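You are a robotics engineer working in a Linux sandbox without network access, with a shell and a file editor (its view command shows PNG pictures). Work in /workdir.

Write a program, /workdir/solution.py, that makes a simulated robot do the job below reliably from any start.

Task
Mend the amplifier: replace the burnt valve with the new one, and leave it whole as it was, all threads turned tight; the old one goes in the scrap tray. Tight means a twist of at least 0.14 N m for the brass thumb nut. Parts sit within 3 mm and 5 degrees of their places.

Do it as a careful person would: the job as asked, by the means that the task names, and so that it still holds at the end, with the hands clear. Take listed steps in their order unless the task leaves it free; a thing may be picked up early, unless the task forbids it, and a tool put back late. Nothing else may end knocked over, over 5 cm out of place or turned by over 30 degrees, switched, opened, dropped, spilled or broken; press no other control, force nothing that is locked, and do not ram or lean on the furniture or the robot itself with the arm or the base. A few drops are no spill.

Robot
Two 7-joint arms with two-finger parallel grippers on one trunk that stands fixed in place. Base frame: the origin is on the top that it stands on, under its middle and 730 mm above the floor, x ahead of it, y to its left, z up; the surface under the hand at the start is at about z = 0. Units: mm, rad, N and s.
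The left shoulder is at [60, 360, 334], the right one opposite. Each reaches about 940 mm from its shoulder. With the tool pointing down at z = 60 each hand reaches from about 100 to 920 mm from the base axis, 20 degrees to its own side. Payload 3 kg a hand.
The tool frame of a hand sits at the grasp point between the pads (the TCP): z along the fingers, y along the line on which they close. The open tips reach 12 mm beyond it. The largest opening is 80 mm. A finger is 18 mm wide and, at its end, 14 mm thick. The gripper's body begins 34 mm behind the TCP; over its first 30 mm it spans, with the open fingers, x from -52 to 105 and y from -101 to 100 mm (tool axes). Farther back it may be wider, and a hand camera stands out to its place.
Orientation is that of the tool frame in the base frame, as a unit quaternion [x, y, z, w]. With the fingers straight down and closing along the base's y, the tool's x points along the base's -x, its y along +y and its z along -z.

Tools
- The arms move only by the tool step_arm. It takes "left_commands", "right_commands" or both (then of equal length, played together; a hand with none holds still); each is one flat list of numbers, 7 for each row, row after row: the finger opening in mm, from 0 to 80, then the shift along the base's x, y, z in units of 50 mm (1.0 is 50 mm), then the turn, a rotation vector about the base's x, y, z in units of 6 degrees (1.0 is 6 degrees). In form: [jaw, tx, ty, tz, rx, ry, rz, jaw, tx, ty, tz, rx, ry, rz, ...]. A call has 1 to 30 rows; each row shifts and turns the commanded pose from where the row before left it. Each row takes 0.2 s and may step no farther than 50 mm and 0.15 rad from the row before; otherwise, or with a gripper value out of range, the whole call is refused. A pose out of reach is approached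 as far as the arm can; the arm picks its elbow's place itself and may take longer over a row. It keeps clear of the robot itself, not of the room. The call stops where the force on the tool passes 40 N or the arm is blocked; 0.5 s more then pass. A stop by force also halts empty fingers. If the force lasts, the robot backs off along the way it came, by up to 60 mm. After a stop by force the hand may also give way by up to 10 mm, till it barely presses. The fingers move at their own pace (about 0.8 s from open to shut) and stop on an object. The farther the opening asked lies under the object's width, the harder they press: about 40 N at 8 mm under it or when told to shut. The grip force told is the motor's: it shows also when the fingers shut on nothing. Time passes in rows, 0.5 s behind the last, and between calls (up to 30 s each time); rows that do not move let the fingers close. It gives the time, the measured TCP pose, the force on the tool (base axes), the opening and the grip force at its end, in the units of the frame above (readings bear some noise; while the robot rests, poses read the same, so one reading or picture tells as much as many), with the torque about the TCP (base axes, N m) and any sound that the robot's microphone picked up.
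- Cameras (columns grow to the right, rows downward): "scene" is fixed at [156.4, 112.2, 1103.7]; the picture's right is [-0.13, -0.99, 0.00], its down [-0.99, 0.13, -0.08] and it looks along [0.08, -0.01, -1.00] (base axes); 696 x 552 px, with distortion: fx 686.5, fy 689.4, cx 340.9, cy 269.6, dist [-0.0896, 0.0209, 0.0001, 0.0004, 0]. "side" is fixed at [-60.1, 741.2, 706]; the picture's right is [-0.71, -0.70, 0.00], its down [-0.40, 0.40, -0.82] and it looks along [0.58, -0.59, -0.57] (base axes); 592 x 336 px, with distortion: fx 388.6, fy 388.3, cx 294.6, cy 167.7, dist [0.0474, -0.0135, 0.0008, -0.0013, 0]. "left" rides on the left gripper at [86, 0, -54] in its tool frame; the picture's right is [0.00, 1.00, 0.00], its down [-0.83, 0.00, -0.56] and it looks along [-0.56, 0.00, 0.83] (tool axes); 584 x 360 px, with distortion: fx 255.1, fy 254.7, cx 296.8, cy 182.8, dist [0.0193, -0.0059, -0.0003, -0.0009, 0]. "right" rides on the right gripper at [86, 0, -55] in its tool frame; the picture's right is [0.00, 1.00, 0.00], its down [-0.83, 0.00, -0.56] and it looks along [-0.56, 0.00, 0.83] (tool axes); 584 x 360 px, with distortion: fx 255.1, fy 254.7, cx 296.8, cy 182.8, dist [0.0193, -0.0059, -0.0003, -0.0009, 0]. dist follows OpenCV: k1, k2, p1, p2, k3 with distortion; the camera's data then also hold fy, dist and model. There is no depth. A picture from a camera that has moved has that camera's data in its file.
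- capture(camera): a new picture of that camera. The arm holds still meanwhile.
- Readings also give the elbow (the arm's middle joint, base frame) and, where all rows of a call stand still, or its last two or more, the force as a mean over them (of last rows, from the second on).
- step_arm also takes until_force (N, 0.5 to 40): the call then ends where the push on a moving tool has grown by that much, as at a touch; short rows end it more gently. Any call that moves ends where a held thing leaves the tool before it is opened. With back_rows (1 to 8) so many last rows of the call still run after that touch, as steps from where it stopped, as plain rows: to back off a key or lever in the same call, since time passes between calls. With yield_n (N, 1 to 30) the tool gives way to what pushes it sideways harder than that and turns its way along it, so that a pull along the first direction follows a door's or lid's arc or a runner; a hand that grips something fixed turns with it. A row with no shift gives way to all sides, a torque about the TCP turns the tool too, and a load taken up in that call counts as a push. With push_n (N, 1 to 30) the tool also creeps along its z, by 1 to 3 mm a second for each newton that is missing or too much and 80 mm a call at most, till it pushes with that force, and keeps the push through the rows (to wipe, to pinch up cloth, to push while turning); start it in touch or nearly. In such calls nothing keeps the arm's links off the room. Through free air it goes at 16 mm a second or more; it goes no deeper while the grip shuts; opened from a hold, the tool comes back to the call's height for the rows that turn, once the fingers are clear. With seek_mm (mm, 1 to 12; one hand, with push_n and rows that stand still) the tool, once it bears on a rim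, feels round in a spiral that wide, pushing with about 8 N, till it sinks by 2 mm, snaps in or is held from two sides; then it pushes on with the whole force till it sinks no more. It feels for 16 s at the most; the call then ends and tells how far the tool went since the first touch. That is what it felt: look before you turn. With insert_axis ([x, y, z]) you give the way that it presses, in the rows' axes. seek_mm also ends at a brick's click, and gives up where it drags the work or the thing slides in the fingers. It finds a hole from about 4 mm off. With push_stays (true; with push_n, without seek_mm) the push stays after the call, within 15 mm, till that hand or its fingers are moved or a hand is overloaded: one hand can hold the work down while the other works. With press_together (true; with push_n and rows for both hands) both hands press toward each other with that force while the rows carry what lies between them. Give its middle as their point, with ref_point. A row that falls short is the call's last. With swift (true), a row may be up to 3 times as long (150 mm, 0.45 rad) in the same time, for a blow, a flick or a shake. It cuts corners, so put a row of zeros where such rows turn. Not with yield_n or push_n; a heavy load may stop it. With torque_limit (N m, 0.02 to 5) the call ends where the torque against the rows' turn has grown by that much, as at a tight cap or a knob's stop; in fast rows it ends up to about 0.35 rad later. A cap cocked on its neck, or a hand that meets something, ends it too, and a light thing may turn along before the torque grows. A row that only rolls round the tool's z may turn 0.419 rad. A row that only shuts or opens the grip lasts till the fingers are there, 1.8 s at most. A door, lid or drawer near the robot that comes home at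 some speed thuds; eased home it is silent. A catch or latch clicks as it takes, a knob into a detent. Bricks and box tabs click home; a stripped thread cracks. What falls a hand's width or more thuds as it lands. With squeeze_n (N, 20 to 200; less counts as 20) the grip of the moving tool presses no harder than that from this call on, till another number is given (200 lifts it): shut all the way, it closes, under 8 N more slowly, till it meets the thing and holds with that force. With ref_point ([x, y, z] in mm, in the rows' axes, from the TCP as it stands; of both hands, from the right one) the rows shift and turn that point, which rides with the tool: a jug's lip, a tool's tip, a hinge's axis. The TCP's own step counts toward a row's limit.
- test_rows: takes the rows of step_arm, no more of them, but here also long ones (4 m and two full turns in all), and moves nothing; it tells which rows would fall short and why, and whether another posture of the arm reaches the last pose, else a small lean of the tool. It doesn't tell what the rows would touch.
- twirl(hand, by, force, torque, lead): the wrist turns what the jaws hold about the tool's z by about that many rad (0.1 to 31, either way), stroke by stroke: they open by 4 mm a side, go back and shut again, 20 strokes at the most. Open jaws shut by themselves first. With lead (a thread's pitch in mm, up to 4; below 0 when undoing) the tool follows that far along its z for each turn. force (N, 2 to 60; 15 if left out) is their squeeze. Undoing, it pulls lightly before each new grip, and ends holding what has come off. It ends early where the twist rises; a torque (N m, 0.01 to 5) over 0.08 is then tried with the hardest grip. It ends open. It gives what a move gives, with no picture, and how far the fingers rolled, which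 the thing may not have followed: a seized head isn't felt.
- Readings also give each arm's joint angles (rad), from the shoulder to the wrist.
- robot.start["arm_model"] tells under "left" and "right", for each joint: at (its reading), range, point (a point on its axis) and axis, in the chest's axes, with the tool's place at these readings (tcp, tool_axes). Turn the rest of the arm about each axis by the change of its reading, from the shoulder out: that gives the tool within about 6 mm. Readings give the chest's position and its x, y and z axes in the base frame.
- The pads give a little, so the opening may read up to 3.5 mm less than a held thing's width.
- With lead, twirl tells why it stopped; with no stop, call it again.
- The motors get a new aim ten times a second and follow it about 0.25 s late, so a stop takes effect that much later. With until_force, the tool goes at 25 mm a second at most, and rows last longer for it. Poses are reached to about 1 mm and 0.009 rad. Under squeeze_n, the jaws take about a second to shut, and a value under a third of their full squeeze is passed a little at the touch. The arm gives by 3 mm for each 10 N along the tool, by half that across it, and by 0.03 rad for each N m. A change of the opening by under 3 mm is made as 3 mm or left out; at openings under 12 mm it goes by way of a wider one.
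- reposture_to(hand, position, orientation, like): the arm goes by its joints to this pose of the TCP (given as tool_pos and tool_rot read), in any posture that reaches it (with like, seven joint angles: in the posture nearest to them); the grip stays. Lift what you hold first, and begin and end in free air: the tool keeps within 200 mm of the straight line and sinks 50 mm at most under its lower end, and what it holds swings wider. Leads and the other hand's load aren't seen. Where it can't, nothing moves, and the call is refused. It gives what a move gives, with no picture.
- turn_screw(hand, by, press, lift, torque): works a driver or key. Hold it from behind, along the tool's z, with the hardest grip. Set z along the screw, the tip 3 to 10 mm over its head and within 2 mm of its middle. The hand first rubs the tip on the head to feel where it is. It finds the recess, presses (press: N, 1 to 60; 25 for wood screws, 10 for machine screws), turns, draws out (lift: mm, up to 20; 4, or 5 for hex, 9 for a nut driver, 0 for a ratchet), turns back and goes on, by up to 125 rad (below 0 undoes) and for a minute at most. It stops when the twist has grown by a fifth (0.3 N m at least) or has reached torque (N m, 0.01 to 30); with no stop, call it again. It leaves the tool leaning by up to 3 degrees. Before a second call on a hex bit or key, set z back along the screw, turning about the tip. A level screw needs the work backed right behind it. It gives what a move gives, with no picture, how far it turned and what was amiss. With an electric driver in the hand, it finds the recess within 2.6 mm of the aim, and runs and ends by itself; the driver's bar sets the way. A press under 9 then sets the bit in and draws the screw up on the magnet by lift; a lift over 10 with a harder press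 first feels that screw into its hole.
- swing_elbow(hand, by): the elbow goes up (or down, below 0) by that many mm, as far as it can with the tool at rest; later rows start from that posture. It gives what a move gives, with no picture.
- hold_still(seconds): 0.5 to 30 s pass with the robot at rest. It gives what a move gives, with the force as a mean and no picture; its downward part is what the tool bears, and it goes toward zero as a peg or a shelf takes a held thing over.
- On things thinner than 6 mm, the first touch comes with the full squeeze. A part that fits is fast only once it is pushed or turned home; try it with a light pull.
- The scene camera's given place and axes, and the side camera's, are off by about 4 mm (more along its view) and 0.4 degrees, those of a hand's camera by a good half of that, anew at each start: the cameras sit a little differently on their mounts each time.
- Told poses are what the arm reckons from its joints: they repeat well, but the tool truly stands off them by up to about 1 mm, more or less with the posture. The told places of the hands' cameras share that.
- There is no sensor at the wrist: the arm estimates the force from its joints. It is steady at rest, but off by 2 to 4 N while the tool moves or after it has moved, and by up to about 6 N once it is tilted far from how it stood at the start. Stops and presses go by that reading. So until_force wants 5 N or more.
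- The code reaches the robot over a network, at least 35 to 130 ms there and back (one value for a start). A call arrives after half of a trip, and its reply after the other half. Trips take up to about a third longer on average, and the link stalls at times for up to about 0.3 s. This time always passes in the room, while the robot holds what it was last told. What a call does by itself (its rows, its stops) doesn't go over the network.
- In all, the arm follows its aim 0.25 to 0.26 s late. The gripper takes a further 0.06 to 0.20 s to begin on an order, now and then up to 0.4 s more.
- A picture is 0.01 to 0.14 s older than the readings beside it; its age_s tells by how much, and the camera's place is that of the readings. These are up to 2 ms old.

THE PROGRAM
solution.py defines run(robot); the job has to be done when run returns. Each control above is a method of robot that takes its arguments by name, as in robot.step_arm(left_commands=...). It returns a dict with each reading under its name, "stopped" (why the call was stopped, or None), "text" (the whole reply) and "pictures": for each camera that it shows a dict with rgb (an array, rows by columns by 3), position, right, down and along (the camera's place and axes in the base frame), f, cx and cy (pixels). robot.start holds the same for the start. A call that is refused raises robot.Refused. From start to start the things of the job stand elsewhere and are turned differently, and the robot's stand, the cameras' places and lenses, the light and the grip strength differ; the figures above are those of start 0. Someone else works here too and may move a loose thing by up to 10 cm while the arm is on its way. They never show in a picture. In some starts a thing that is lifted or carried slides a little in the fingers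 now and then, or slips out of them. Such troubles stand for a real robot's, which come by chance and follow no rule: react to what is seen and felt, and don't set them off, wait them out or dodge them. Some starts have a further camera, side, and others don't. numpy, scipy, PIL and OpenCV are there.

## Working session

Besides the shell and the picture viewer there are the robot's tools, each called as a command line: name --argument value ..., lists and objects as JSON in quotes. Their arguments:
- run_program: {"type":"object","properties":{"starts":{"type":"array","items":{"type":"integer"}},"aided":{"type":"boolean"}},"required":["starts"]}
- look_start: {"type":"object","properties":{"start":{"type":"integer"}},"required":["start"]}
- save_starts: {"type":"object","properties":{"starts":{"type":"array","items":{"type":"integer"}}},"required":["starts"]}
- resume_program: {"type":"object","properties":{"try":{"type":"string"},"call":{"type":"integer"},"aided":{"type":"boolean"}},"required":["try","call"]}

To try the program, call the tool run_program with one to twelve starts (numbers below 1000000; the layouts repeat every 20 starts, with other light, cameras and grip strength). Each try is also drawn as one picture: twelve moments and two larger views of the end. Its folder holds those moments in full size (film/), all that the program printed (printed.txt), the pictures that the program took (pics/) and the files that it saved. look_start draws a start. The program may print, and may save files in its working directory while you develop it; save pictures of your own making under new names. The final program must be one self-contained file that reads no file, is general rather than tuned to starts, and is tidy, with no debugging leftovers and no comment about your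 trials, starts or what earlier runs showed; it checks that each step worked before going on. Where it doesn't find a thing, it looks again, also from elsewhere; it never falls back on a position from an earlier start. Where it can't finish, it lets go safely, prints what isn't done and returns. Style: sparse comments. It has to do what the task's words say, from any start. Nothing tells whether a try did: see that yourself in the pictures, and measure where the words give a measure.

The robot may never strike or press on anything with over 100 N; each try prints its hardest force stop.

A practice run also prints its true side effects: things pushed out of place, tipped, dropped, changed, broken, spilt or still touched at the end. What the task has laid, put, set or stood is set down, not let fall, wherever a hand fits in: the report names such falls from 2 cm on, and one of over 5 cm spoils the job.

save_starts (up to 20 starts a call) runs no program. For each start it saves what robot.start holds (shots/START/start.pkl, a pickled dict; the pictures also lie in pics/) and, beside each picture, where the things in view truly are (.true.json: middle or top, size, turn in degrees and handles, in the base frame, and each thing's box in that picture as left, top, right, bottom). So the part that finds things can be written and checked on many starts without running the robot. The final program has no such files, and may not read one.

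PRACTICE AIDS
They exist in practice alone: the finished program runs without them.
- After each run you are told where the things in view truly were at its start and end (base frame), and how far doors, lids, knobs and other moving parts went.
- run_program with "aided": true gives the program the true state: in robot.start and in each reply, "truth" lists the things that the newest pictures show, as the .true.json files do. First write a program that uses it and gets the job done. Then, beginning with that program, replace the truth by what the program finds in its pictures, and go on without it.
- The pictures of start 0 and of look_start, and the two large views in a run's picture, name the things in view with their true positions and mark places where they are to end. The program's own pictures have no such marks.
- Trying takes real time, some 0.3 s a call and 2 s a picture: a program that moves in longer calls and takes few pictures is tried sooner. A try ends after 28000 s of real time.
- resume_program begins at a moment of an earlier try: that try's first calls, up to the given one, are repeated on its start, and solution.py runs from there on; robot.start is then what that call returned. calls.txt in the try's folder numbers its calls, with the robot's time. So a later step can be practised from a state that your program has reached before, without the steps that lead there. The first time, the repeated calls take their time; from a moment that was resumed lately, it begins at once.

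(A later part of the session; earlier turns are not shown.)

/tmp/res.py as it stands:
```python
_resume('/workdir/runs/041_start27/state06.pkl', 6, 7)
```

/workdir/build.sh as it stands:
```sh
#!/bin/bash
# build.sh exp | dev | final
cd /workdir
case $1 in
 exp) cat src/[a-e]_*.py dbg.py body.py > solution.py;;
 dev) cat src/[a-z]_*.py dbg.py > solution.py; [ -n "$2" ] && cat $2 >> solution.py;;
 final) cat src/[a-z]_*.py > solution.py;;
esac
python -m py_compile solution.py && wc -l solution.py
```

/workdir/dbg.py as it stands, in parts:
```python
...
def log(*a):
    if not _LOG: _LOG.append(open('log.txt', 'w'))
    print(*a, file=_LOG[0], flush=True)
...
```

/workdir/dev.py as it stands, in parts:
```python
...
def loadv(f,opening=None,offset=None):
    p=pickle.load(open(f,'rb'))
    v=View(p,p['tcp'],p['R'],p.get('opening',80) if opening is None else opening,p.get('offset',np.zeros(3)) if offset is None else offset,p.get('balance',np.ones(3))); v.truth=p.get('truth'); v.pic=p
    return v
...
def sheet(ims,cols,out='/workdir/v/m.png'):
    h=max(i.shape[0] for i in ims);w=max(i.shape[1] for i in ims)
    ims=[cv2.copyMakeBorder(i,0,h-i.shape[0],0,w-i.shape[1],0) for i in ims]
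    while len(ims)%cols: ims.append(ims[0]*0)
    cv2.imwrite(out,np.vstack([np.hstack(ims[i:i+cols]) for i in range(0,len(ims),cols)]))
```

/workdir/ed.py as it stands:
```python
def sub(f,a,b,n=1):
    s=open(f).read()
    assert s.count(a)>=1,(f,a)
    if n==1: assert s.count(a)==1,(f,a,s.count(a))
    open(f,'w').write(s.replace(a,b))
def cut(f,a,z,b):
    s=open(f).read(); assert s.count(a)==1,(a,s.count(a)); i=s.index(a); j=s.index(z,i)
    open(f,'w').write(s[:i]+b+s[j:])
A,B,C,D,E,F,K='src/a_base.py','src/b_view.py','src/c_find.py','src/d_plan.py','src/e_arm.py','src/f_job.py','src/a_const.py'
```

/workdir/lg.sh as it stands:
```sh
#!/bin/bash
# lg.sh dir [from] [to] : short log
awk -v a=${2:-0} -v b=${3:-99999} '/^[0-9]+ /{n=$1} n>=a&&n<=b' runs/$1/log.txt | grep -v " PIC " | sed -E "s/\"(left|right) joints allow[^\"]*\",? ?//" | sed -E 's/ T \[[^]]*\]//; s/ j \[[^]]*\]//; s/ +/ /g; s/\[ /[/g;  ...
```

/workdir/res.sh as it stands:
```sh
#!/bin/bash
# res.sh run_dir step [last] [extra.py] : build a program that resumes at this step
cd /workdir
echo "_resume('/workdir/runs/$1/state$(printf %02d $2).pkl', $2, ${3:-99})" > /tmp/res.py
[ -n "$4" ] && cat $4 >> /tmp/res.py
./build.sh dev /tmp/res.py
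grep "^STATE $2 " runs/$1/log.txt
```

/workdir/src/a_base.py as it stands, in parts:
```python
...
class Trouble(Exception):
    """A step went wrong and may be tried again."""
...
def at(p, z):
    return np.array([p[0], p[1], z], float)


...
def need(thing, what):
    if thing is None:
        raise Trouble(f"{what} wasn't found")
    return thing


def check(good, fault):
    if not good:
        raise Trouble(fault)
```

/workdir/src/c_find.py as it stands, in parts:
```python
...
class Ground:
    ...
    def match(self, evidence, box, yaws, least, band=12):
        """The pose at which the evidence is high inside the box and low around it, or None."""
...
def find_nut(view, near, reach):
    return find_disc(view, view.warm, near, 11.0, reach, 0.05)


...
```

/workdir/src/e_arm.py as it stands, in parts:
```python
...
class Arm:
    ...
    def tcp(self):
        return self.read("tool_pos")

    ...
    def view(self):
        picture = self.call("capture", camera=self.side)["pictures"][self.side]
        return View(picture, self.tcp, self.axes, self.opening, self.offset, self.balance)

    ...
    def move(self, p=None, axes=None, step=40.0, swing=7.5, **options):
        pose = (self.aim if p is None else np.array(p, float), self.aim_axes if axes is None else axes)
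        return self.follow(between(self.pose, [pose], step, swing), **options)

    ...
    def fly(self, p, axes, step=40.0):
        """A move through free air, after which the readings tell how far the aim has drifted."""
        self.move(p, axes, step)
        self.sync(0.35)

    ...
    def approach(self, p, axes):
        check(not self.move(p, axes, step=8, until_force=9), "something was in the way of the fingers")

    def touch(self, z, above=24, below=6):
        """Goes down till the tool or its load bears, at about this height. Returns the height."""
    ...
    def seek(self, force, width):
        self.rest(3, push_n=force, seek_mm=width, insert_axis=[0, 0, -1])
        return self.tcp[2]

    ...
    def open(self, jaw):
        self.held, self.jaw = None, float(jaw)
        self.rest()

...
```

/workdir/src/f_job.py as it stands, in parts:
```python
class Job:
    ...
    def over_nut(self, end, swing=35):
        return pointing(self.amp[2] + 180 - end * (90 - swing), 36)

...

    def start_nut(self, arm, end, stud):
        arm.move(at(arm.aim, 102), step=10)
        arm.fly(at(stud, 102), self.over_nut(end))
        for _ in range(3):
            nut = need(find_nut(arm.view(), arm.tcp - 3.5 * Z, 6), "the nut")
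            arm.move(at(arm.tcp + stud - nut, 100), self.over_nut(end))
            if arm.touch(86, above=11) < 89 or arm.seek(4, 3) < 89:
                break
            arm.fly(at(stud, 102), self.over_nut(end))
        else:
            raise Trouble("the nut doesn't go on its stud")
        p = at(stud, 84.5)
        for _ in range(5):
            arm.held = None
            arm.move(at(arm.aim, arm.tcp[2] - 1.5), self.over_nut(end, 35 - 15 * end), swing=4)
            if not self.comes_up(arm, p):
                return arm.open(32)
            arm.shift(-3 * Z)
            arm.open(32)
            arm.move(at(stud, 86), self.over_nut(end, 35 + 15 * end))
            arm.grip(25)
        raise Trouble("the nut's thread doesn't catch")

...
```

```bash
cd /workdir && W=230 ./lg.sh 048_start132 396 445 | grep -v "travel/fly"; W=230 ./lg.sh 048_start133 333 352| grep -v "travel/fly"; grep -o "('new valve[^)]*)" runs/048_start135/log.txt | tail -2; grep -c "snap" runs/048_*/log.txt | tr '\n' ' '; grep -l -i "leant\|crack\|thud" runs/048_*/log.txt
```

```text
 TRUTH [('new valve', [352.0, 131.0, 88.0], -90.0, 1), ('brass thumb nutR', [353.0, -49.0, 70.0], -43.0, 0)]
 = fit_chassis [355.32 72.22 0.29] <- ['[350.91 75.72 -0.03]']
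 = find_nut None <- ['[354.12 196.52 80.]']
 = find_nut [380.93 206.51 74.] <- ['[381.5 207. 74.]']
400 618.8 r put_on_nut/close_in_on_nut/fly at [381.3 206.7 119.3] F [-1.6 0.3 1.4] op 28.0 0.0 
 = find_nut [379.63 207.55 74.] <- ['[380.93 206.51 74.]']
402 619.6 r put_on_nut/close_in_on_nut/fly at [379.7 207.2 95.4] F [-1.5 1.2 2.7] op 28.0 0.0 
 = find_nut [379.83 207.7 74.] <- ['[379.63 207.55 74.]']
404 620.5 r put_on_nut/close_in_on_nut/fly at [380.7 207.4 94.] F [-1.5 0.6 2.4] op 28.0 0.1 
405 622.1 r put_on_nut/close_in_on_nut/approach {'until_force': 9} at [379.8 207.7 80.6] F [-1.2 -1.6 3.5] op 28.0 0.1 ['stop 3 : the force on the tool changed by as much as was asked; the commanded pose now l']
!!! TROUBLE ('something was in the way of the fingers',) ['attempt', 'put_on_nut', 'close_in_on_nut', 'approach', 'check']
406 623.1 r attempt/recover/open at [379.8 207.7 80.7] F [-1.1 -0.9 2.7] op 36.0 0.6 
407 624.1 r attempt/recover at [379.8 207.7 140.7] F [-0.3 -0.3 0.7] op 36.0 0.1 
 = fit_chassis [354.36 72.44 0.04] <- ['[350.91 75.72 -0.03]']
 = find_nut None <- ['[353.69 196.74 80.]']
 = find_nut [380.6 206.6 74.] <- ['[381.5 207. 74.]']
412 628.7 r put_on_nut/close_in_on_nut/fly at [380.3 206.1 119.1] F [-1.4 -1. 1.3] op 28.0 0.1 
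 = find_nut [380.54 207.29 74.] <- ['[380.6 206.6 74.]']
414 629.6 r put_on_nut/close_in_on_nut/fly at [380.5 207.5 96.5] F [-1.3 -0.9 1.1] op 28.0 0.0 
 = find_nut [379.98 207.32 74.] <- ['[380.54 207.29 74.]']
416 630.5 r put_on_nut/close_in_on_nut/fly at [379.6 207.4 93.7] F [-0.9 -1.2 1.3] op 28.0 0.1 
417 632.2 r put_on_nut/close_in_on_nut/approach {'until_force': 9} at [380.8 207. 79.] F [-1.6 -0.5 0.9] op 28.0 0.1 ['stop 3 : the force on the tool changed by as much as was asked; the commanded pose now l']
!!! TROUBLE ('something was in the way of the fingers',) ['attempt', 'put_on_nut', 'close_in_on_nut', 'approach', 'check']
418 633.2 r attempt/recover/open at [380.9 207.4 79.3] F [0.7 -1.7 1.6] op 36.0 0.1 
419 634.1 r attempt/recover at [379.5 207.3 139.2] F [-2.2 -0.8 0.7] op 36.0 0.0 
 = fit_chassis [354.31 72.22 0.04] <- ['[350.91 75.72 -0.03]']
 = find_nut None <- ['[353.63 196.52 80.]']
 = find_nut [380.74 206.53 74.] <- ['[381.5 207. 74.]']
424 638.8 r put_on_nut/close_in_on_nut/fly at [381.1 206.5 119.] F [-2.2 -0.3 1.7] op 28.0 0.0 
 = find_nut [379.94 207.19 74.] <- ['[380.74 206.53 74.]']
426 639.7 r put_on_nut/close_in_on_nut/fly at [379.8 207.7 96.2] F [-2.2 -0.8 2.] op 28.0 0.1 
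 = find_nut [380.14 206.96 74.] <- ['[379.94 207.19 74.]']
428 640.6 r put_on_nut/close_in_on_nut/fly at [380.1 207.3 93.8] F [-2.2 -0.9 2.1] op 28.0 0.1 
429 642.0 r put_on_nut/close_in_on_nut/approach {'until_force': 9} at [380.2 207.3 79.8] F [-1.6 -2. 3.3] op 28.2 0.1 ['stop 3 : the force on the tool changed by as much as was asked; the commanded pose now l']
!!! TROUBLE ('something was in the way of the fingers',) ['attempt', 'put_on_nut', 'close_in_on_nut', 'approach', 'check']
430 643.0 r attempt/recover/open at [380.2 207.3 79.9] F [-1.3 -1.2 2.7] op 36.2 0.0 
431 644.0 r attempt/recover at [380. 207.3 139.8] F [0.1 -0.7 0.7] op 36.2 0.0 
 = fit_chassis [354.11 72.2 0.07] <- ['[350.91 75.72 -0.03]']
 = find_nut None <- ['[353.38 196.5 80.]']
 = find_nut [380.45 206.51 74.] <- ['[381.5 207. 74.]']
436 648.5 r put_on_nut/close_in_on_nut/fly at [380.3 207.1 118.7] F [-0.7 -0.9 0.4] op 28.2 0.1 
 = find_nut [379.77 207.22 74.] <- ['[380.45 206.51 74.]']
438 649.4 r put_on_nut/close_in_on_nut/fly at [379.5 207.6 96.4] F [0. -0.9 2.7] op 28.2 0.1 
 = find_nut [380.09 207.03 74.] <- ['[379.77 207.22 74.]']
440 650.2 r put_on_nut/close_in_on_nut/fly at [380.7 206.7 93.9] F [-0.1 -0.4 2.1] op 28.2 0.1 
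441 651.5 r put_on_nut/close_in_on_nut/approach {'until_force': 9} at [380.1 207.2 79.6] F [-0.9 -1.9 8.4] op 28.5 0.6 
442 653.2 r put_on_nut/take/grip {'squeeze_n': 25} at [379.9 207.1 78.4] F [-1. -1.4 6.9] op 20.8 19.9 
443 654.3 r attempt/put_on_nut/start_nut at [379.7 206.7 101.8] F [-0.6 -0.6 1.6] op 20.8 20.3 
444 655.1 r put_on_nut/start_nut/fly at [353.4 196.2 102.] F [-0.1 -2. 1.9] op 20.8 20.1 
 TRUTH [('brass thumb nutL', [352.0, 197.0, 91.0], 35.0, 0)]
 = find_nut [352.7 195.35 98.5] <- ['[353.4 196.2 98.5]']
 TRUTH [('valve cage', [353.0, 74.0, 117.0], -90.0, 0)]
 = fit_chassis [352.54 75.69 -0.26] <- ['[351.56 73.41 -0.21]']
 = find_nut None <- ['[352.89 -48.25 80.]']
 = find_nut [378.33 -55.72 74.] <- ['[381.5 -57. 74.]']
335 503.5 l put_on_nut/close_in_on_nut/fly at [378.5 -55.8 118.8] F [-0.1 0.8 1.3] op 27.8 0.1 
 = find_nut [378.81 -57.29 74.] <- ['[378.33 -55.72 74.]']
337 504.4 l put_on_nut/close_in_on_nut/fly at [379.2 -56.6 96.] F [-1.2 -0.3 1.1] op 27.8 0.1 
 = find_nut [379.27 -57.4 74.] <- ['[378.81 -57.29 74.]']
339 505.3 l put_on_nut/close_in_on_nut/fly at [379.4 -56.8 94.6] F [-1.3 0.4 0.4] op 27.8 0.0 
340 506.8 l put_on_nut/close_in_on_nut/approach {'until_force': 9} at [379.1 -57.8 81.3] F [0.8 1.4 1.5] op 27.8 0.2 ['stop 3 : the force on the tool changed by as much as was asked; the commanded pose now li']
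!!! TROUBLE ('something was in the way of the fingers',) ['attempt', 'put_on_nut', 'close_in_on_nut', 'approach', 'check']
341 507.8 l attempt/recover/open at [379.2 -57.8 81.2] F [0.7 1.4 0.5] op 35.8 0.0 
342 508.9 l attempt/recover at [378.9 -57.1 141.6] F [-0.5 0.5 0.] op 35.8 0.1 
 = fit_chassis [353.04 75.58 -0.27] <- ['[351.56 73.41 -0.21]']
 = find_nut None <- ['[353.36 -48.35 80.]']
 = find_nut [378.5 -55.92 74.] <- ['[381.5 -57. 74.]']
347 514.5 l put_on_nut/close_in_on_nut/fly at [379.4 -55.9 119.6] F [0. -0.4 -2.1] op 27.8 0.0 
 = find_nut [379.14 -57.37 74.] <- ['[378.5 -55.92 74.]']
349 515.4 l put_on_nut/close_in_on_nut/fly at [379.5 -57.9 96.1] F [1.6 -0.5 -0.3] op 27.8 0.1 
 = find_nut [379.13 -57.32 74.] <- ['[379.14 -57.37 74.]']
351 516.2 l put_on_nut/close_in_on_nut/fly at [379.5 -57.8 94.1] F [1.8 -1. 0.2] op 27.8 0.0 
352 517.5 l put_on_nut/close_in_on_nut/approach {'until_force': 9} at [380. -56.6 79.4] F [2. 2.2 4.9] op 27.9 0.7 
('new valve', [353.0, 131.0, 88.0], -89.0, 1)
('new valve', [353.0, 131.0, 88.0], -89.0, 0)
runs/048_start120/log.txt:2 runs/048_start121/log.txt:2 runs/048_start122/log.txt:2 runs/048_start123/log.txt:2 runs/048_start125/log.txt:2 runs/048_start126/log.txt:2 runs/048_start128/log.txt:2 runs/048_start130/log.txt:2 runs/048_start132/log.txt:2 runs/048_start133/log.txt:2 runs/048_start135/log.txt:2 runs/048_start136/log.txt:2 
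```

```bash
cd /workdir && cat > t.py <<'E'
from dev import *
import re
for d in sorted(glob.glob('runs/04[48]_start*')):
    T={}; 
    for l in open(d+'/log.txt'):
        if 'TRUTH' in l:
            for m in re.finditer(r"\('([^']*)', (\[[^\]]*\]), ([-\d.]+), (\d+)\)",l): T[m.group(1)]=eval(m.group(2))
        m=re.match(r"(\d+) \S+ ([lr]) put_on_nut/close_in_on_nut/approach.* at \[([^\]]*)\] F \[([^\]]*)\].* op (\S+)",l)
        if m:
            p=np.array(m.group(3).split(),float); F=np.array(m.group(4).split(),float); n=np.array(T['brass thumb nut'+('L' if m.group(2)=='r' else 'R')]); c=np.array(T['valve cage'])
            print(d[5:],m.group(2),'nut-cage',(n-c)[:2],'tcp-nut',(p-n)[:2],'z',p[2],'Fz',F[2],'STOP'*('stopped' in l))
v=loadv(glob.glob('runs/048_start132/p0403*')[0]); v2=loadv(glob.glob('runs/048_start133/p0338*')[0])
sheet([cv2.resize(np.clip(x.rgb[...,::-1],0,255).astype(np.uint8),None,fx=1.3,fy=1.3) for x in (v,v2)],2)
E
python t.py
```

```text
044_start103 l nut-cage [  31. -133.] tcp-nut [-0.1 -0.9] z 79.4 Fz 3.9 STOP
044_start103 l nut-cage [  31. -133.] tcp-nut [-0.2 -0.6] z 79.3 Fz 8.6 
044_start103 r nut-cage [ 32. 128.] tcp-nut [-0.5  1.4] z 77.6 Fz 2.0 
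044_start104 l nut-cage [  30. -135.] tcp-nut [0.3 1.5] z 78.8 Fz 3.0 
044_start104 r nut-cage [ 32. 130.] tcp-nut [1.6 0.9] z 78.1 Fz 3.0 
044_start107 l nut-cage [  30. -134.] tcp-nut [ 0.8 -0.6] z 77.8 Fz 1.3 
044_start107 r nut-cage [ 31. 132.] tcp-nut [-1.8 -2.3] z 77.8 Fz 0.5 
044_start109 l nut-cage [  33. -136.] tcp-nut [ 0.6 -0.4] z 77.9 Fz 5.1 
044_start109 r nut-cage [ 32. 132.] tcp-nut [ 0.2 -3.3] z 77.8 Fz 2.2 
044_start111 l nut-cage [  29. -135.] tcp-nut [0.9 1.2] z 79.3 Fz 7.8 
044_start111 r nut-cage [ 31. 130.] tcp-nut [ 2.1 -0.8] z 78.0 Fz 1.7 
044_start114 l nut-cage [  30. -133.] tcp-nut [0.1 0.2] z 77.8 Fz -1.0 
044_start114 r nut-cage [ 31. 133.] tcp-nut [-2.4 -1.7] z 78.1 Fz 2.4 
044_start21 l nut-cage [  30. -133.] tcp-nut [0.7 0.3] z 78.1 Fz 1.5 
044_start21 r nut-cage [ 30. 132.] tcp-nut [ 0.6 -2.3] z 78.5 Fz 2.5 
044_start22 l nut-cage [  31. -133.] tcp-nut [-0.2 -0.9] z 78.1 Fz 2.3 
044_start22 r nut-cage [ 32. 131.] tcp-nut [-1.4  0.1] z 78.1 Fz 3.6 
044_start27 l nut-cage [  29. -133.] tcp-nut [-0.9  0.5] z 77.6 Fz 4.2 
044_start27 r nut-cage [ 30. 131.] tcp-nut [-0.7  0.1] z 77.9 Fz 0.7 
044_start39 l nut-cage [  31. -130.] tcp-nut [-0.9  0.2] z 77.9 Fz 3.1 
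044_start39 r nut-cage [ 32. 132.] tcp-nut [-0.1  2.1] z 77.9 Fz 1.6 
048_start120 l nut-cage [  30. -131.] tcp-nut [-0.9 -1.4] z 78.3 Fz 5.5 
048_start120 r nut-cage [ 31. 131.] tcp-nut [-1.4  0.7] z 77.9 Fz 4.0 
048_start121 l nut-cage [  31. -136.] tcp-nut [0.3 0.7] z 78.1 Fz 2.5 
048_start121 r nut-cage [ 29. 133.] tcp-nut [ 1.1 -1.9] z 78.1 Fz 1.8 
048_start122 l nut-cage [  32. -133.] tcp-nut [0.  1.2] z 78.0 Fz 5.5 
048_start122 r nut-cage [ 32. 131.] tcp-nut [ 2.5 -0.5] z 78.4 Fz 2.1 
048_start123 l nut-cage [  29. -135.] tcp-nut [ 0.4 -0.3] z 78.0 Fz 3.2 
048_start123 r nut-cage [ 32. 128.] tcp-nut [-2.2  0. ] z 77.4 Fz 1.5 
048_start125 l nut-cage [  33. -136.] tcp-nut [-0.2 -0.3] z 78.5 Fz 4.1 
048_start125 r nut-cage [ 32. 125.] tcp-nut [-1.3  2.3] z 80.5 Fz 2.2 
048_start126 l nut-cage [  30. -136.] tcp-nut [0.2 1.3] z 77.9 Fz 2.0 
048_start126 r nut-cage [ 31. 133.] tcp-nut [ 0.2 -2. ] z 77.9 Fz 2.6 
048_start128 l nut-cage [  30. -136.] tcp-nut [0.8 0.8] z 78.2 Fz 2.1 
048_start128 r nut-cage [ 32. 131.] tcp-nut [ 0.8 -2.2] z 77.8 Fz 2.2 
048_start130 l nut-cage [  30. -131.] tcp-nut [ 0.2 -1.9] z 78.0 Fz 1.1 
048_start130 r nut-cage [ 30. 132.] tcp-nut [-1.3 -0.2] z 77.9 Fz 3.4 
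048_start132 l nut-cage [  28. -132.] tcp-nut [-0.4  0.1] z 78.8 Fz 5.3 
048_start132 r nut-cage [ 27. 135.] tcp-nut [-0.2 -1.3] z 80.6 Fz 3.5 STOP
048_start132 r nut-cage [ 27. 135.] tcp-nut [ 0.8 -2. ] z 79.0 Fz 0.9 STOP
048_start132 r nut-cage [ 27. 135.] tcp-nut [ 0.2 -1.7] z 79.8 Fz 3.3 STOP
048_start132 r nut-cage [ 27. 135.] tcp-nut [ 0.1 -1.8] z 79.6 Fz 8.4 
048_start133 l nut-cage [  26. -131.] tcp-nut [ 0.1 -0.8] z 81.3 Fz 1.5 STOP
048_start133 l nut-cage [  26. -131.] tcp-nut [1.  0.4] z 79.4 Fz 4.9 
048_start133 r nut-cage [ 29. 131.] tcp-nut [-1.2  0.2] z 78.0 Fz 0.4 
048_start135 l nut-cage [  31. -130.] tcp-nut [0.5 0.9] z 77.9 Fz 1.5 
048_start135 r nut-cage [ 31. 135.] tcp-nut [2.5 0.3] z 77.9 Fz 1.7 
048_start136 l nut-cage [  30. -134.] tcp-nut [0.3 1.6] z 78.0 Fz -0.1 
048_start136 r nut-cage [ 32. 134.] tcp-nut [ 1.9 -2.1] z 77.7 Fz 1.0 
```

View /workdir/v/m.png

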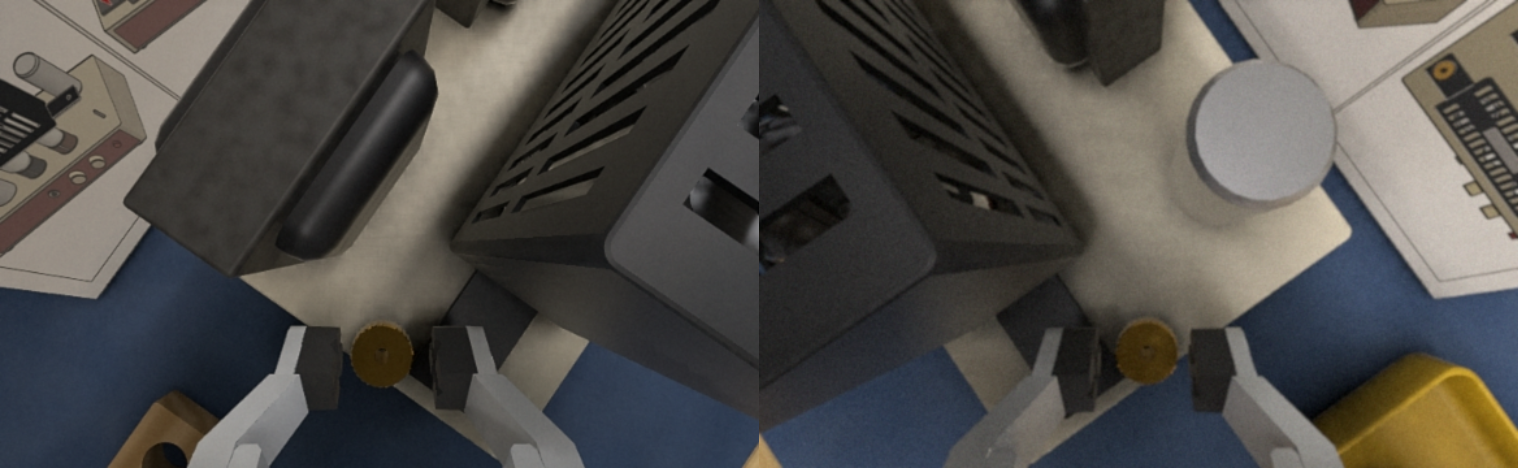

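```bash
cd /workdir && cat > t.py <<'E'
from ed import *
sub(E,'''        check(not self.move(p, axes, step=8, until_force=9), "something was in the way of the fingers")
''','''        touched = self.move(p, axes, step=8, until_force=9)
        check(not touched or np.linalg.norm(self.tcp - p) < 4.5, "something was in the way of the fingers")
''')
cut(F,'    def start_nut(self','        for _ in range(5):\n            arm.held = None','''    def start_nut(self, arm, end, stud):
        hang = arm.tcp[2] - self.nuts[end][2]
        arm.move(at(arm.aim, 102), step=10)
        for _ in range(3):
            arm.fly(at(stud, 102), self.over_nut(end))
            nut = need(find_nut(arm.view(), arm.tcp - hang * Z, 6), "the nut")
            arm.move(at(arm.tcp + stud - nut, 100), self.over_nut(end))
            if arm.touch(82 + hang, above=11) < 85 + hang or arm.seek(4, 3) < 85 + hang:
                break
        else:
            raise Trouble("the nut doesn't go on its stud")
        p = at(stud, 84.5)
''')
E
python t.py; grep -h -A4 "start_nut/g/touch" runs/048_*/log.txt | grep "= touch" | awk '{print $3}' | tr '\n' ' '; grep -h "put_on_nut/take/grip" runs/048_*/log.txt | grep -o "at \[[^]]*\]" | awk '{print $NF}' | tr '\n' ' '; grep -c "start_nut/g/seek" runs/048_*/log.txt | tr '\n' ' '
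```

```text
85.9 86.2 88.6 86.3 85.8 85.8 85.9 85.6 86.2 88.7 85.6 92.7 93.2 87.4 85.7 85.8 86.0 86.1 86.7 85.6 85.9 85.8 85.9 85.2 78.2] 78.3] 78.1] 78.3] 78.2] 78.2] ] 77.5] 78.4] 80.6] 77.9] 77.7] 78.2] 77.9] 78.2] 78.1] ] 78.4] ] ] 78.1] 77.8] 78.1] 77.2] runs/048_start120/log.txt:0 runs/048_start121/log.txt:0 runs/048_start122/log.txt:0 runs/048_start123/log.txt:0 runs/048_start125/log.txt:0 runs/048_start126/log.txt:1 runs/048_start128/log.txt:1 runs/048_start130/log.txt:0 runs/048_start132/log.txt:0 runs/048_start133/log.txt:0 runs/048_start135/log.txt:0 runs/048_start136/log.txt:0 
```

```bash
cd /workdir && grep "^STATE 7" runs/044_start100/log.txt; ./res.sh 044_start25 7 8
```

```text
STATE 7 call 299
1524 solution.py
STATE 7 call 275
```

resume_program --try "044_start25" --call 275 --aided true

```text
start 25: the program ran to its end; ended at 555 s after 95 calls; force stops 0; side effects: none; picture: runs/049_start25/film.png
truly, at the start (base frame, mm): valve cage middle [352.0, 75.0, 117.0], turned -90.0 degrees; new valve middle [255.0, 154.0, 25.0], turned 155.0 degrees; output valve middle [352.0, 75.0, 93.0], turned -90.0 degrees; rectifier valve middle [352.0, 19.0, 90.0], turned -90.0 degrees; valve shield middle [352.0, 131.0, 98.0], turned -90.0 degrees; brass thumb nut middle [352.0, 199.0, 70.0], turned -90.0 degrees; brass thumb nut middle [352.0, -49.0, 70.0], turned -90.0 degrees; scrap tray top [439.0, -215.0, 14.0], turned -90.0 degrees; leaflet middle [604.0, 75.0, 143.0], turned -90.0 degrees; amplifier chassis middle [385.0, 75.0, 66.0], turned -90.0 degrees; blue job board middle [440.0, 75.0, 13.0], turned -90.0 degrees; scrap tray middle [439.0, -215.0, 24.0], turned -90.0 degrees
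truly, at the end (base frame, mm): valve cage middle [244.0, -165.0, 67.0], turned -90.0 degrees; new valve middle [353.0, 130.0, 87.0], turned -91.0 degrees; output valve middle [353.0, 75.0, 93.0], turned -90.0 degrees; rectifier valve middle [353.0, 19.0, 90.0], turned -90.0 degrees; valve shield middle [353.0, 131.0, 98.0], turned 179.0 degrees; brass thumb nut middle [385.0, 208.0, 67.0], turned 33.0 degrees; brass thumb nut middle [384.0, -58.0, 67.0], turned 101.0 degrees; burnt valve middle [436.0, -223.0, 28.0], turned -156.0 degrees; scrap tray top [439.0, -215.0, 14.0], turned -90.0 degrees
! 287 ['put_on_shield', 'take_shield'] the shield wasn't found
```

```bash
cd /workdir && W=200 ./lg.sh 049_start25 286 400 | grep -E "=|TRUTH|touch|grip" | grep -v "reaches False" | cut -c1-180; ./res.sh 044_start100 7 8
```

```text
 TRUTH [('valve shield', [311.0, -111.0, 50.0], -92.0, 49)]
 = find_shield None <- ['[402. -110. 86.]']
 = find_shield [361.17 -3.77 86.] <- ['[402. -110. 86.]']
 = find_shield [443.22 -193.82 86.] <- ['[402. -110. 86.]']
 = find_can [315. -111.75 178.5 50.75] <- []
 = find_shield None <- ['[315. -111.75 86.]']
 = find_shield None <- ['[315. -111.75 86.]']
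 = find_can [314.25 -111.5 179.25 45.12] <- []
 = plan_carry None <- []
 = reaches True <- []
 = plan_carry (<<run_path>.Arm object at 0x7f1c687c2490>, (180, 0, 17, 5, -12), <<run_path>.Rod object at 0x7f1c67f876b0>) <- []
309 456.8 r stand_shield_up/take/grip {'squeeze_n': 30} at [305.8 -113.3 67.] F [-1.2 -1. 1.7] op 39.5 27.5 
313 463.7 r set_rod_down/g/touch at [575.6 -280.7 59.6] F [0.7 -1.4 0.7] op 39.2 25.7 
314 465.4 r set_rod_down/g/touch {'until_force': 5.5} at [576. -280.8 40.1] F [-0.1 -0.4 1.] op 39.2 25.6 ['stop 6 : the force on the tool changed by as much as was asked; the comm
315 466.2 r set_rod_down/g/touch at [576.5 -281. 39.5] F [0.1 0.1 2.1] op 39.2 26.3 
316 467.0 r set_rod_down/g/touch at [576.1 -280.8 40.5] F [0.5 0.4 0.2] op 39.2 26.6 
 = touch 40.5 <- []
 TRUTH [('valve shield', [580.0, -264.0, 30.0], 0.0, 90)]
 = find_shield None <- ['[576. -226. 86.]']
 = find_shield None <- ['[576. -226. 86.]']
 = find_can [576.25 -265.5 98.12 22.5] <- []
 = find_shield None <- ['[576.25 -265.5 86.]']
 = find_shield None <- ['[576.25 -265.5 86.]']
 = find_can [580.75 -266.75 90.5 0.] <- []
 = reaches True <- []
 = plan_carry (<<run_path>.Arm object at 0x7f1c687c2490>, (0, 45, 17, 5, 0), <<run_path>.Rod object at 0x7f1c67f79c70>) <- []
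334 495.1 r stand_shield_up/take/grip {'squeeze_n': 30} at [581.4 -288. 33.7] F [-0.2 1.3 2.4] op 39.4 27.5 
340 508.7 r set_rod_down/g/touch {'until_force': 5.5} at [547.9 -211.7 72.] F [-0.1 1.2 2.9] op 39.3 27.8 ['stop 6 : the force on the tool changed by as much as was asked; the comm
341 509.4 r set_rod_down/g/touch at [548. -211.8 71.9] F [-0.4 1.6 5.1] op 39.3 27.1 
342 510.2 r set_rod_down/g/touch at [547.9 -211.7 72.] F [-0.2 1.7 2.8] op 39.3 27.3 
 = touch 72.0 <- []
 TRUTH [('valve shield', [548.0, -208.0, 48.0], 179.0, 0)]
 = find_shield [548.5 -208.56 86.] <- ['[548. -208. 86.]']
 = find_shield [548.38 -208.79 86.] <- ['[548. -208. 86.]']
 = fit_chassis [353.3 73.9 0.12] <- ['[353.38 74.24 0.08]']
 = find_shield [547.37 -209.44 86.] <- ['[548.5 -208.56 86.]']
 = find_shield [546.95 -210.06 86.] <- ['[548.5 -208.56 86.]']
359 533.5 r take_shield/take/grip {'squeeze_n': 30} at [548.9 -208.5 72.4] F [0.3 0.1 2.1] op 39.4 27.9 
363 544.2 r put_on_shield/g/touch {'until_force': 5.5} at [352.3 129.9 122.3] F [-2.8 1.7 -1.8] op 39.4 28.2 ['heard: snap', 'stop 21 : the force on the tool changed by as much as 
 = touch 122.3 <- []
1524 solution.py
STATE 7 call 299
```

resume_program --try "044_start100" --call 299 --aided true

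```text
start 100: the program ran to its end; ended at 932 s after 272 calls; force stops 0; side effects: none; picture: runs/050_start100/film.png
truly, at the start (base frame, mm): valve cage middle [352.0, 125.0, 117.0], turned -90.0 degrees; new valve middle [389.0, 397.0, 25.0], turned -123.0 degrees; output valve middle [352.0, 125.0, 93.0], turned -90.0 degrees; rectifier valve middle [352.0, 69.0, 90.0], turned -90.0 degrees; valve shield middle [352.0, 181.0, 98.0], turned -90.0 degrees; brass thumb nut middle [352.0, 249.0, 70.0], turned -90.0 degrees; brass thumb nut middle [352.0, 1.0, 70.0], turned -90.0 degrees; scrap tray top [439.0, -165.0, 14.0], turned -90.0 degrees; leaflet middle [604.0, 125.0, 143.0], turned -90.0 degrees; scrap tray middle [439.0, -165.0, 24.0], turned -90.0 degrees; amplifier chassis middle [385.0, 125.0, 66.0], turned -90.0 degrees; blue job board middle [440.0, 125.0, 13.0], turned -90.0 degrees
truly, at the end (base frame, mm): valve cage middle [245.0, -141.0, 67.0], turned -90.0 degrees; new valve middle [353.0, 181.0, 88.0], turned -90.0 degrees; output valve middle [353.0, 125.0, 93.0], turned -90.0 degrees; rectifier valve middle [353.0, 69.0, 90.0], turned -90.0 degrees; valve shield middle [546.0, -209.0, 30.0], turned 180.0 degrees; brass thumb nut middle [383.0, 257.0, 67.0], turned -63.0 degrees; brass thumb nut middle [382.0, -7.0, 67.0], turned 147.0 degrees; burnt valve middle [434.0, -151.0, 29.0], turned -72.0 degrees; scrap tray top [439.0, -165.0, 14.0], turned -90.0 degrees
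! 311 ['put_on_shield', 'take_shield'] the shield wasn't found
! 368 ['put_on_shield', 'stand_shield_up'] the right arm can't reach
! 397 ['put_on_shield', 'stand_shield_up'] the right arm can't reach
! 426 ['put_on_shield', 'stand_shield_up'] the right arm can't reach
! 455 ['put_on_shield', 'stand_shield_up'] the right arm can't reach
! 480 ['put_on_shield', 'stand_shield_up'] a part slipped out of the hand
! 530 ['put_on_shield', 'stand_shield_up'] the right arm can't reach
! 560 ['put_on_shield', 'stand_shield_up'] the right arm can't reach
Stopped because the right arm can't reach. Not done: put on the shield
```

```bash
cd /workdir; W=330 ./lg.sh 050_start100 330 372 | grep -v "look_down/travel" | cut -c1-330; grep -E "^(36[0-9]) " runs/050_start100/log.txt | sed -E 's/.* j (\[[^]]*\]).*/\1/' | head -12
```

```text
330 493.6 r plan_carry/park/fly at [379.4 -520.2 440.3] F [1. 0.9 1.3] op 80.0 0.0 
 = plan_carry None <- []
 = reaches True <- []
 = plan_carry (<<run_path>.Arm object at 0x7f241fdd6490>, (0, 38, 17, 12.5, 22), <<run_path>.Rod object at 0x7f241f5ea750>) <- []
332 498.0 r stand_shield_up/travel/fly at [340.8 -286.8 353.5] F [-1.9 0.2 1.2] op 53.9 0.0 
333 501.2 r stand_shield_up/travel/fly at [301.8 -53.6 266.2] F [0.7 -1.5 0.2] op 53.9 0.1 
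334 502.6 r stand_shield_up/travel/fly at [302.7 -55. 123.7] F [-0.2 -0.1 0.] op 53.9 0.1 
335 505.2 r put_on_shield/stand_shield_up/approach {'until_force': 9} at [303.1 -54.5 73.7] F [0.7 -0.8 2.9] op 53.9 0.1 
336 506.6 r stand_shield_up/take/grip {'squeeze_n': 30} at [303.1 -54.8 73.6] F [0.7 -0.8 3.] op 38.9 26.0 
337 508.6 r attempt/put_on_shield/stand_shield_up at [302.3 -54.7 169.7] F [0.6 -0.4 1.6] op 38.9 26.2 
338 513.0 r stand_shield_up/set_rod_down/fly at [439.7 -157.6 120.6] F [-1.1 0.9 2.5] op 38.9 25.9 
339 517.8 r stand_shield_up/set_rod_down/fly at [575.4 -261.7 70.6] F [-0.7 1.8 2.] op 38.9 25.8 
340 518.6 r stand_shield_up/set_rod_down/fly at [575.6 -260.8 63.6] F [-0.3 1.5 2.] op 38.9 25.6 
341 520.3 r set_rod_down/g/touch {'until_force': 5.5} at [575.8 -261.1 44.3] F [-0.3 0.8 -0.5] op 38.9 26.3 ['stop 6 : the force on the tool changed by as much as was asked; the commanded pose now l']
342 521.1 r set_rod_down/g/touch at [575.8 -260.8 44.2] F [-0.7 0.9 2.7] op 38.9 26.5 
343 521.9 r set_rod_down/g/touch at [575.8 -260.8 44.2] F [-0.2 0.7 0.2] op 38.9 25.7 
 = touch 44.2 <- []
344 522.9 r stand_shield_up/set_rod_down/open at [575.8 -260.9 44.2] F [0.1 0.6 -0.3] op 55.7 0.1 
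345 523.9 r put_on_shield/stand_shield_up/set_rod_down at [575. -261. 104.8] F [0.8 1.7 0.6] op 55.7 0.1 
346 525.3 r unwind/travel/fly at [575. -260.2 265.8] F [0.6 0.2 -0.1] op 55.7 0.1 
347 528.5 r unwind/travel/fly at [479.8 -361. 399.6] F [-0.4 1.1 0.] op 79.8 0.0 
348 531.0 r stand_shield_up/look_for_shield/unwind reposture_to at [480.2 -360.6 399.8] F [-1. 0.3 1.2] op 79.8 0.1 
 TRUTH [('valve shield', [576.0, -237.0, 30.0], 0.0, 90)]
 = find_shield None <- ['[576. -198. 86.]']
 = find_shield None <- ['[576. -198. 86.]']
 = find_can [572. -237.25 97.75 19.88] <- []
 = find_shield None <- ['[572. -237.25 86.]']
 = find_shield None <- ['[572. -237.25 86.]']
 = find_can [573. -237.25 264.88 15.] <- []
357 543.2 r unwind/travel/fly at [480.1 -360.4 399.9] F [0.6 0. 0.6] op 79.8 0.1 
358 545.5 r plan_carry/park/fly at [381.3 -519.6 439.9] F [-0.3 -0.2 1.] op 79.8 0.0 
 = reaches True <- []
 = plan_carry (<<run_path>.Arm object at 0x7f241fdd6490>, (0, 45, 17, 5, 0), <<run_path>.Rod object at 0x7f241f5da9f0>) <- []
360 551.0 r stand_shield_up/travel/fly at [571.7 -256. 265.3] F [-0.5 -0.2 1.1] op 53.9 0.0 
361 553.2 r stand_shield_up/travel/fly at [570.9 -256.3 98.5] F [0.1 -1.1 1.6] op 53.9 0.1 
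362 555.8 r put_on_shield/stand_shield_up/approach {'until_force': 9} at [571. -256.9 47.9] F [0. 0.4 1.6] op 53.9 0.1 
363 557.2 r stand_shield_up/take/grip {'squeeze_n': 30} at [570.8 -256.9 47.9] F [0.1 0.9 0.8] op 38.6 26.4 
364 559.6 r attempt/put_on_shield/stand_shield_up at [570.7 -256.8 170.3] F [-1.5 0.7 -0.7] op 38.6 26.7 
365 562.5 r stand_shield_up/set_rod_down/fly at [557.6 -220.6 131.2] F [0.9 -0.9 0.6] op 38.6 26.8 
366 565.3 r stand_shield_up/set_rod_down/fly at [545.3 -182.6 94.] F [-0.7 1.1 2.1] op 38.6 26.4 
367 566.1 r set_rod_down/g/touch at [545.2 -183.3 93.4] F [-0.5 0.9 1.8] op 38.6 27.0 
368 567.3 r set_rod_down/g/touch {'until_force': 5.5} at [545.3 -183.4 84.1] F [-0.3 0.5 1.6] op 38.6 26.9 ['right hand out of reach, approached as far as the arm can: row 3 (row 3: joint 6 at its end (1 is at the shoul']
!!! TROUBLE ("the right arm can't reach",) ['attempt', 'put_on_shield', 'stand_shield_up', 'set_rod_down', 'g', 'touch', 'check']
369 568.5 r attempt/recover/put_back at [545.1 -183. 125.3] F [-0.8 1.4 -0.3] op 38.6 26.5 
370 571.3 r put_back/set_rod_down/fly at [557.9 -219.3 99.] F [-0.3 0.6 -0.1] op 38.6 26.7 
371 574.1 r put_back/set_rod_down/fly at [571.9 -255.9 72.8] F [0.5 0.9 1.3] op 38.6 26.7 
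372 574.9 r set_rod_down/g/touch at [571.7 -255.8 72.5] F [0.5 1. 1.3] op 38.6 26.8 
[ 0.02 -0.01  0.06  2.3   0.69  0.89  1.28]
[0.02 0.35 0.11 2.31 0.95 0.59 0.94]
[-0.    0.48  0.13  2.26  1.03  0.53  0.84]
[-0.01  0.48  0.14  2.26  1.04  0.53  0.83]
[0.02 0.17 0.08 2.34 0.83 0.71 1.09]
[ 0.21  0.24  0.06  2.35 -0.02  0.55  0.72]
[-0.61  0.71  0.78  2.62 -0.2  -0.58 -0.7 ]
[-0.62  0.71  0.78  2.61 -0.2  -0.58 -0.69]
[-0.68  0.79  0.86  2.61 -0.07 -0.58 -0.87]
[-0.78  0.67  0.97  2.65 -0.08 -0.49 -0.79]
```

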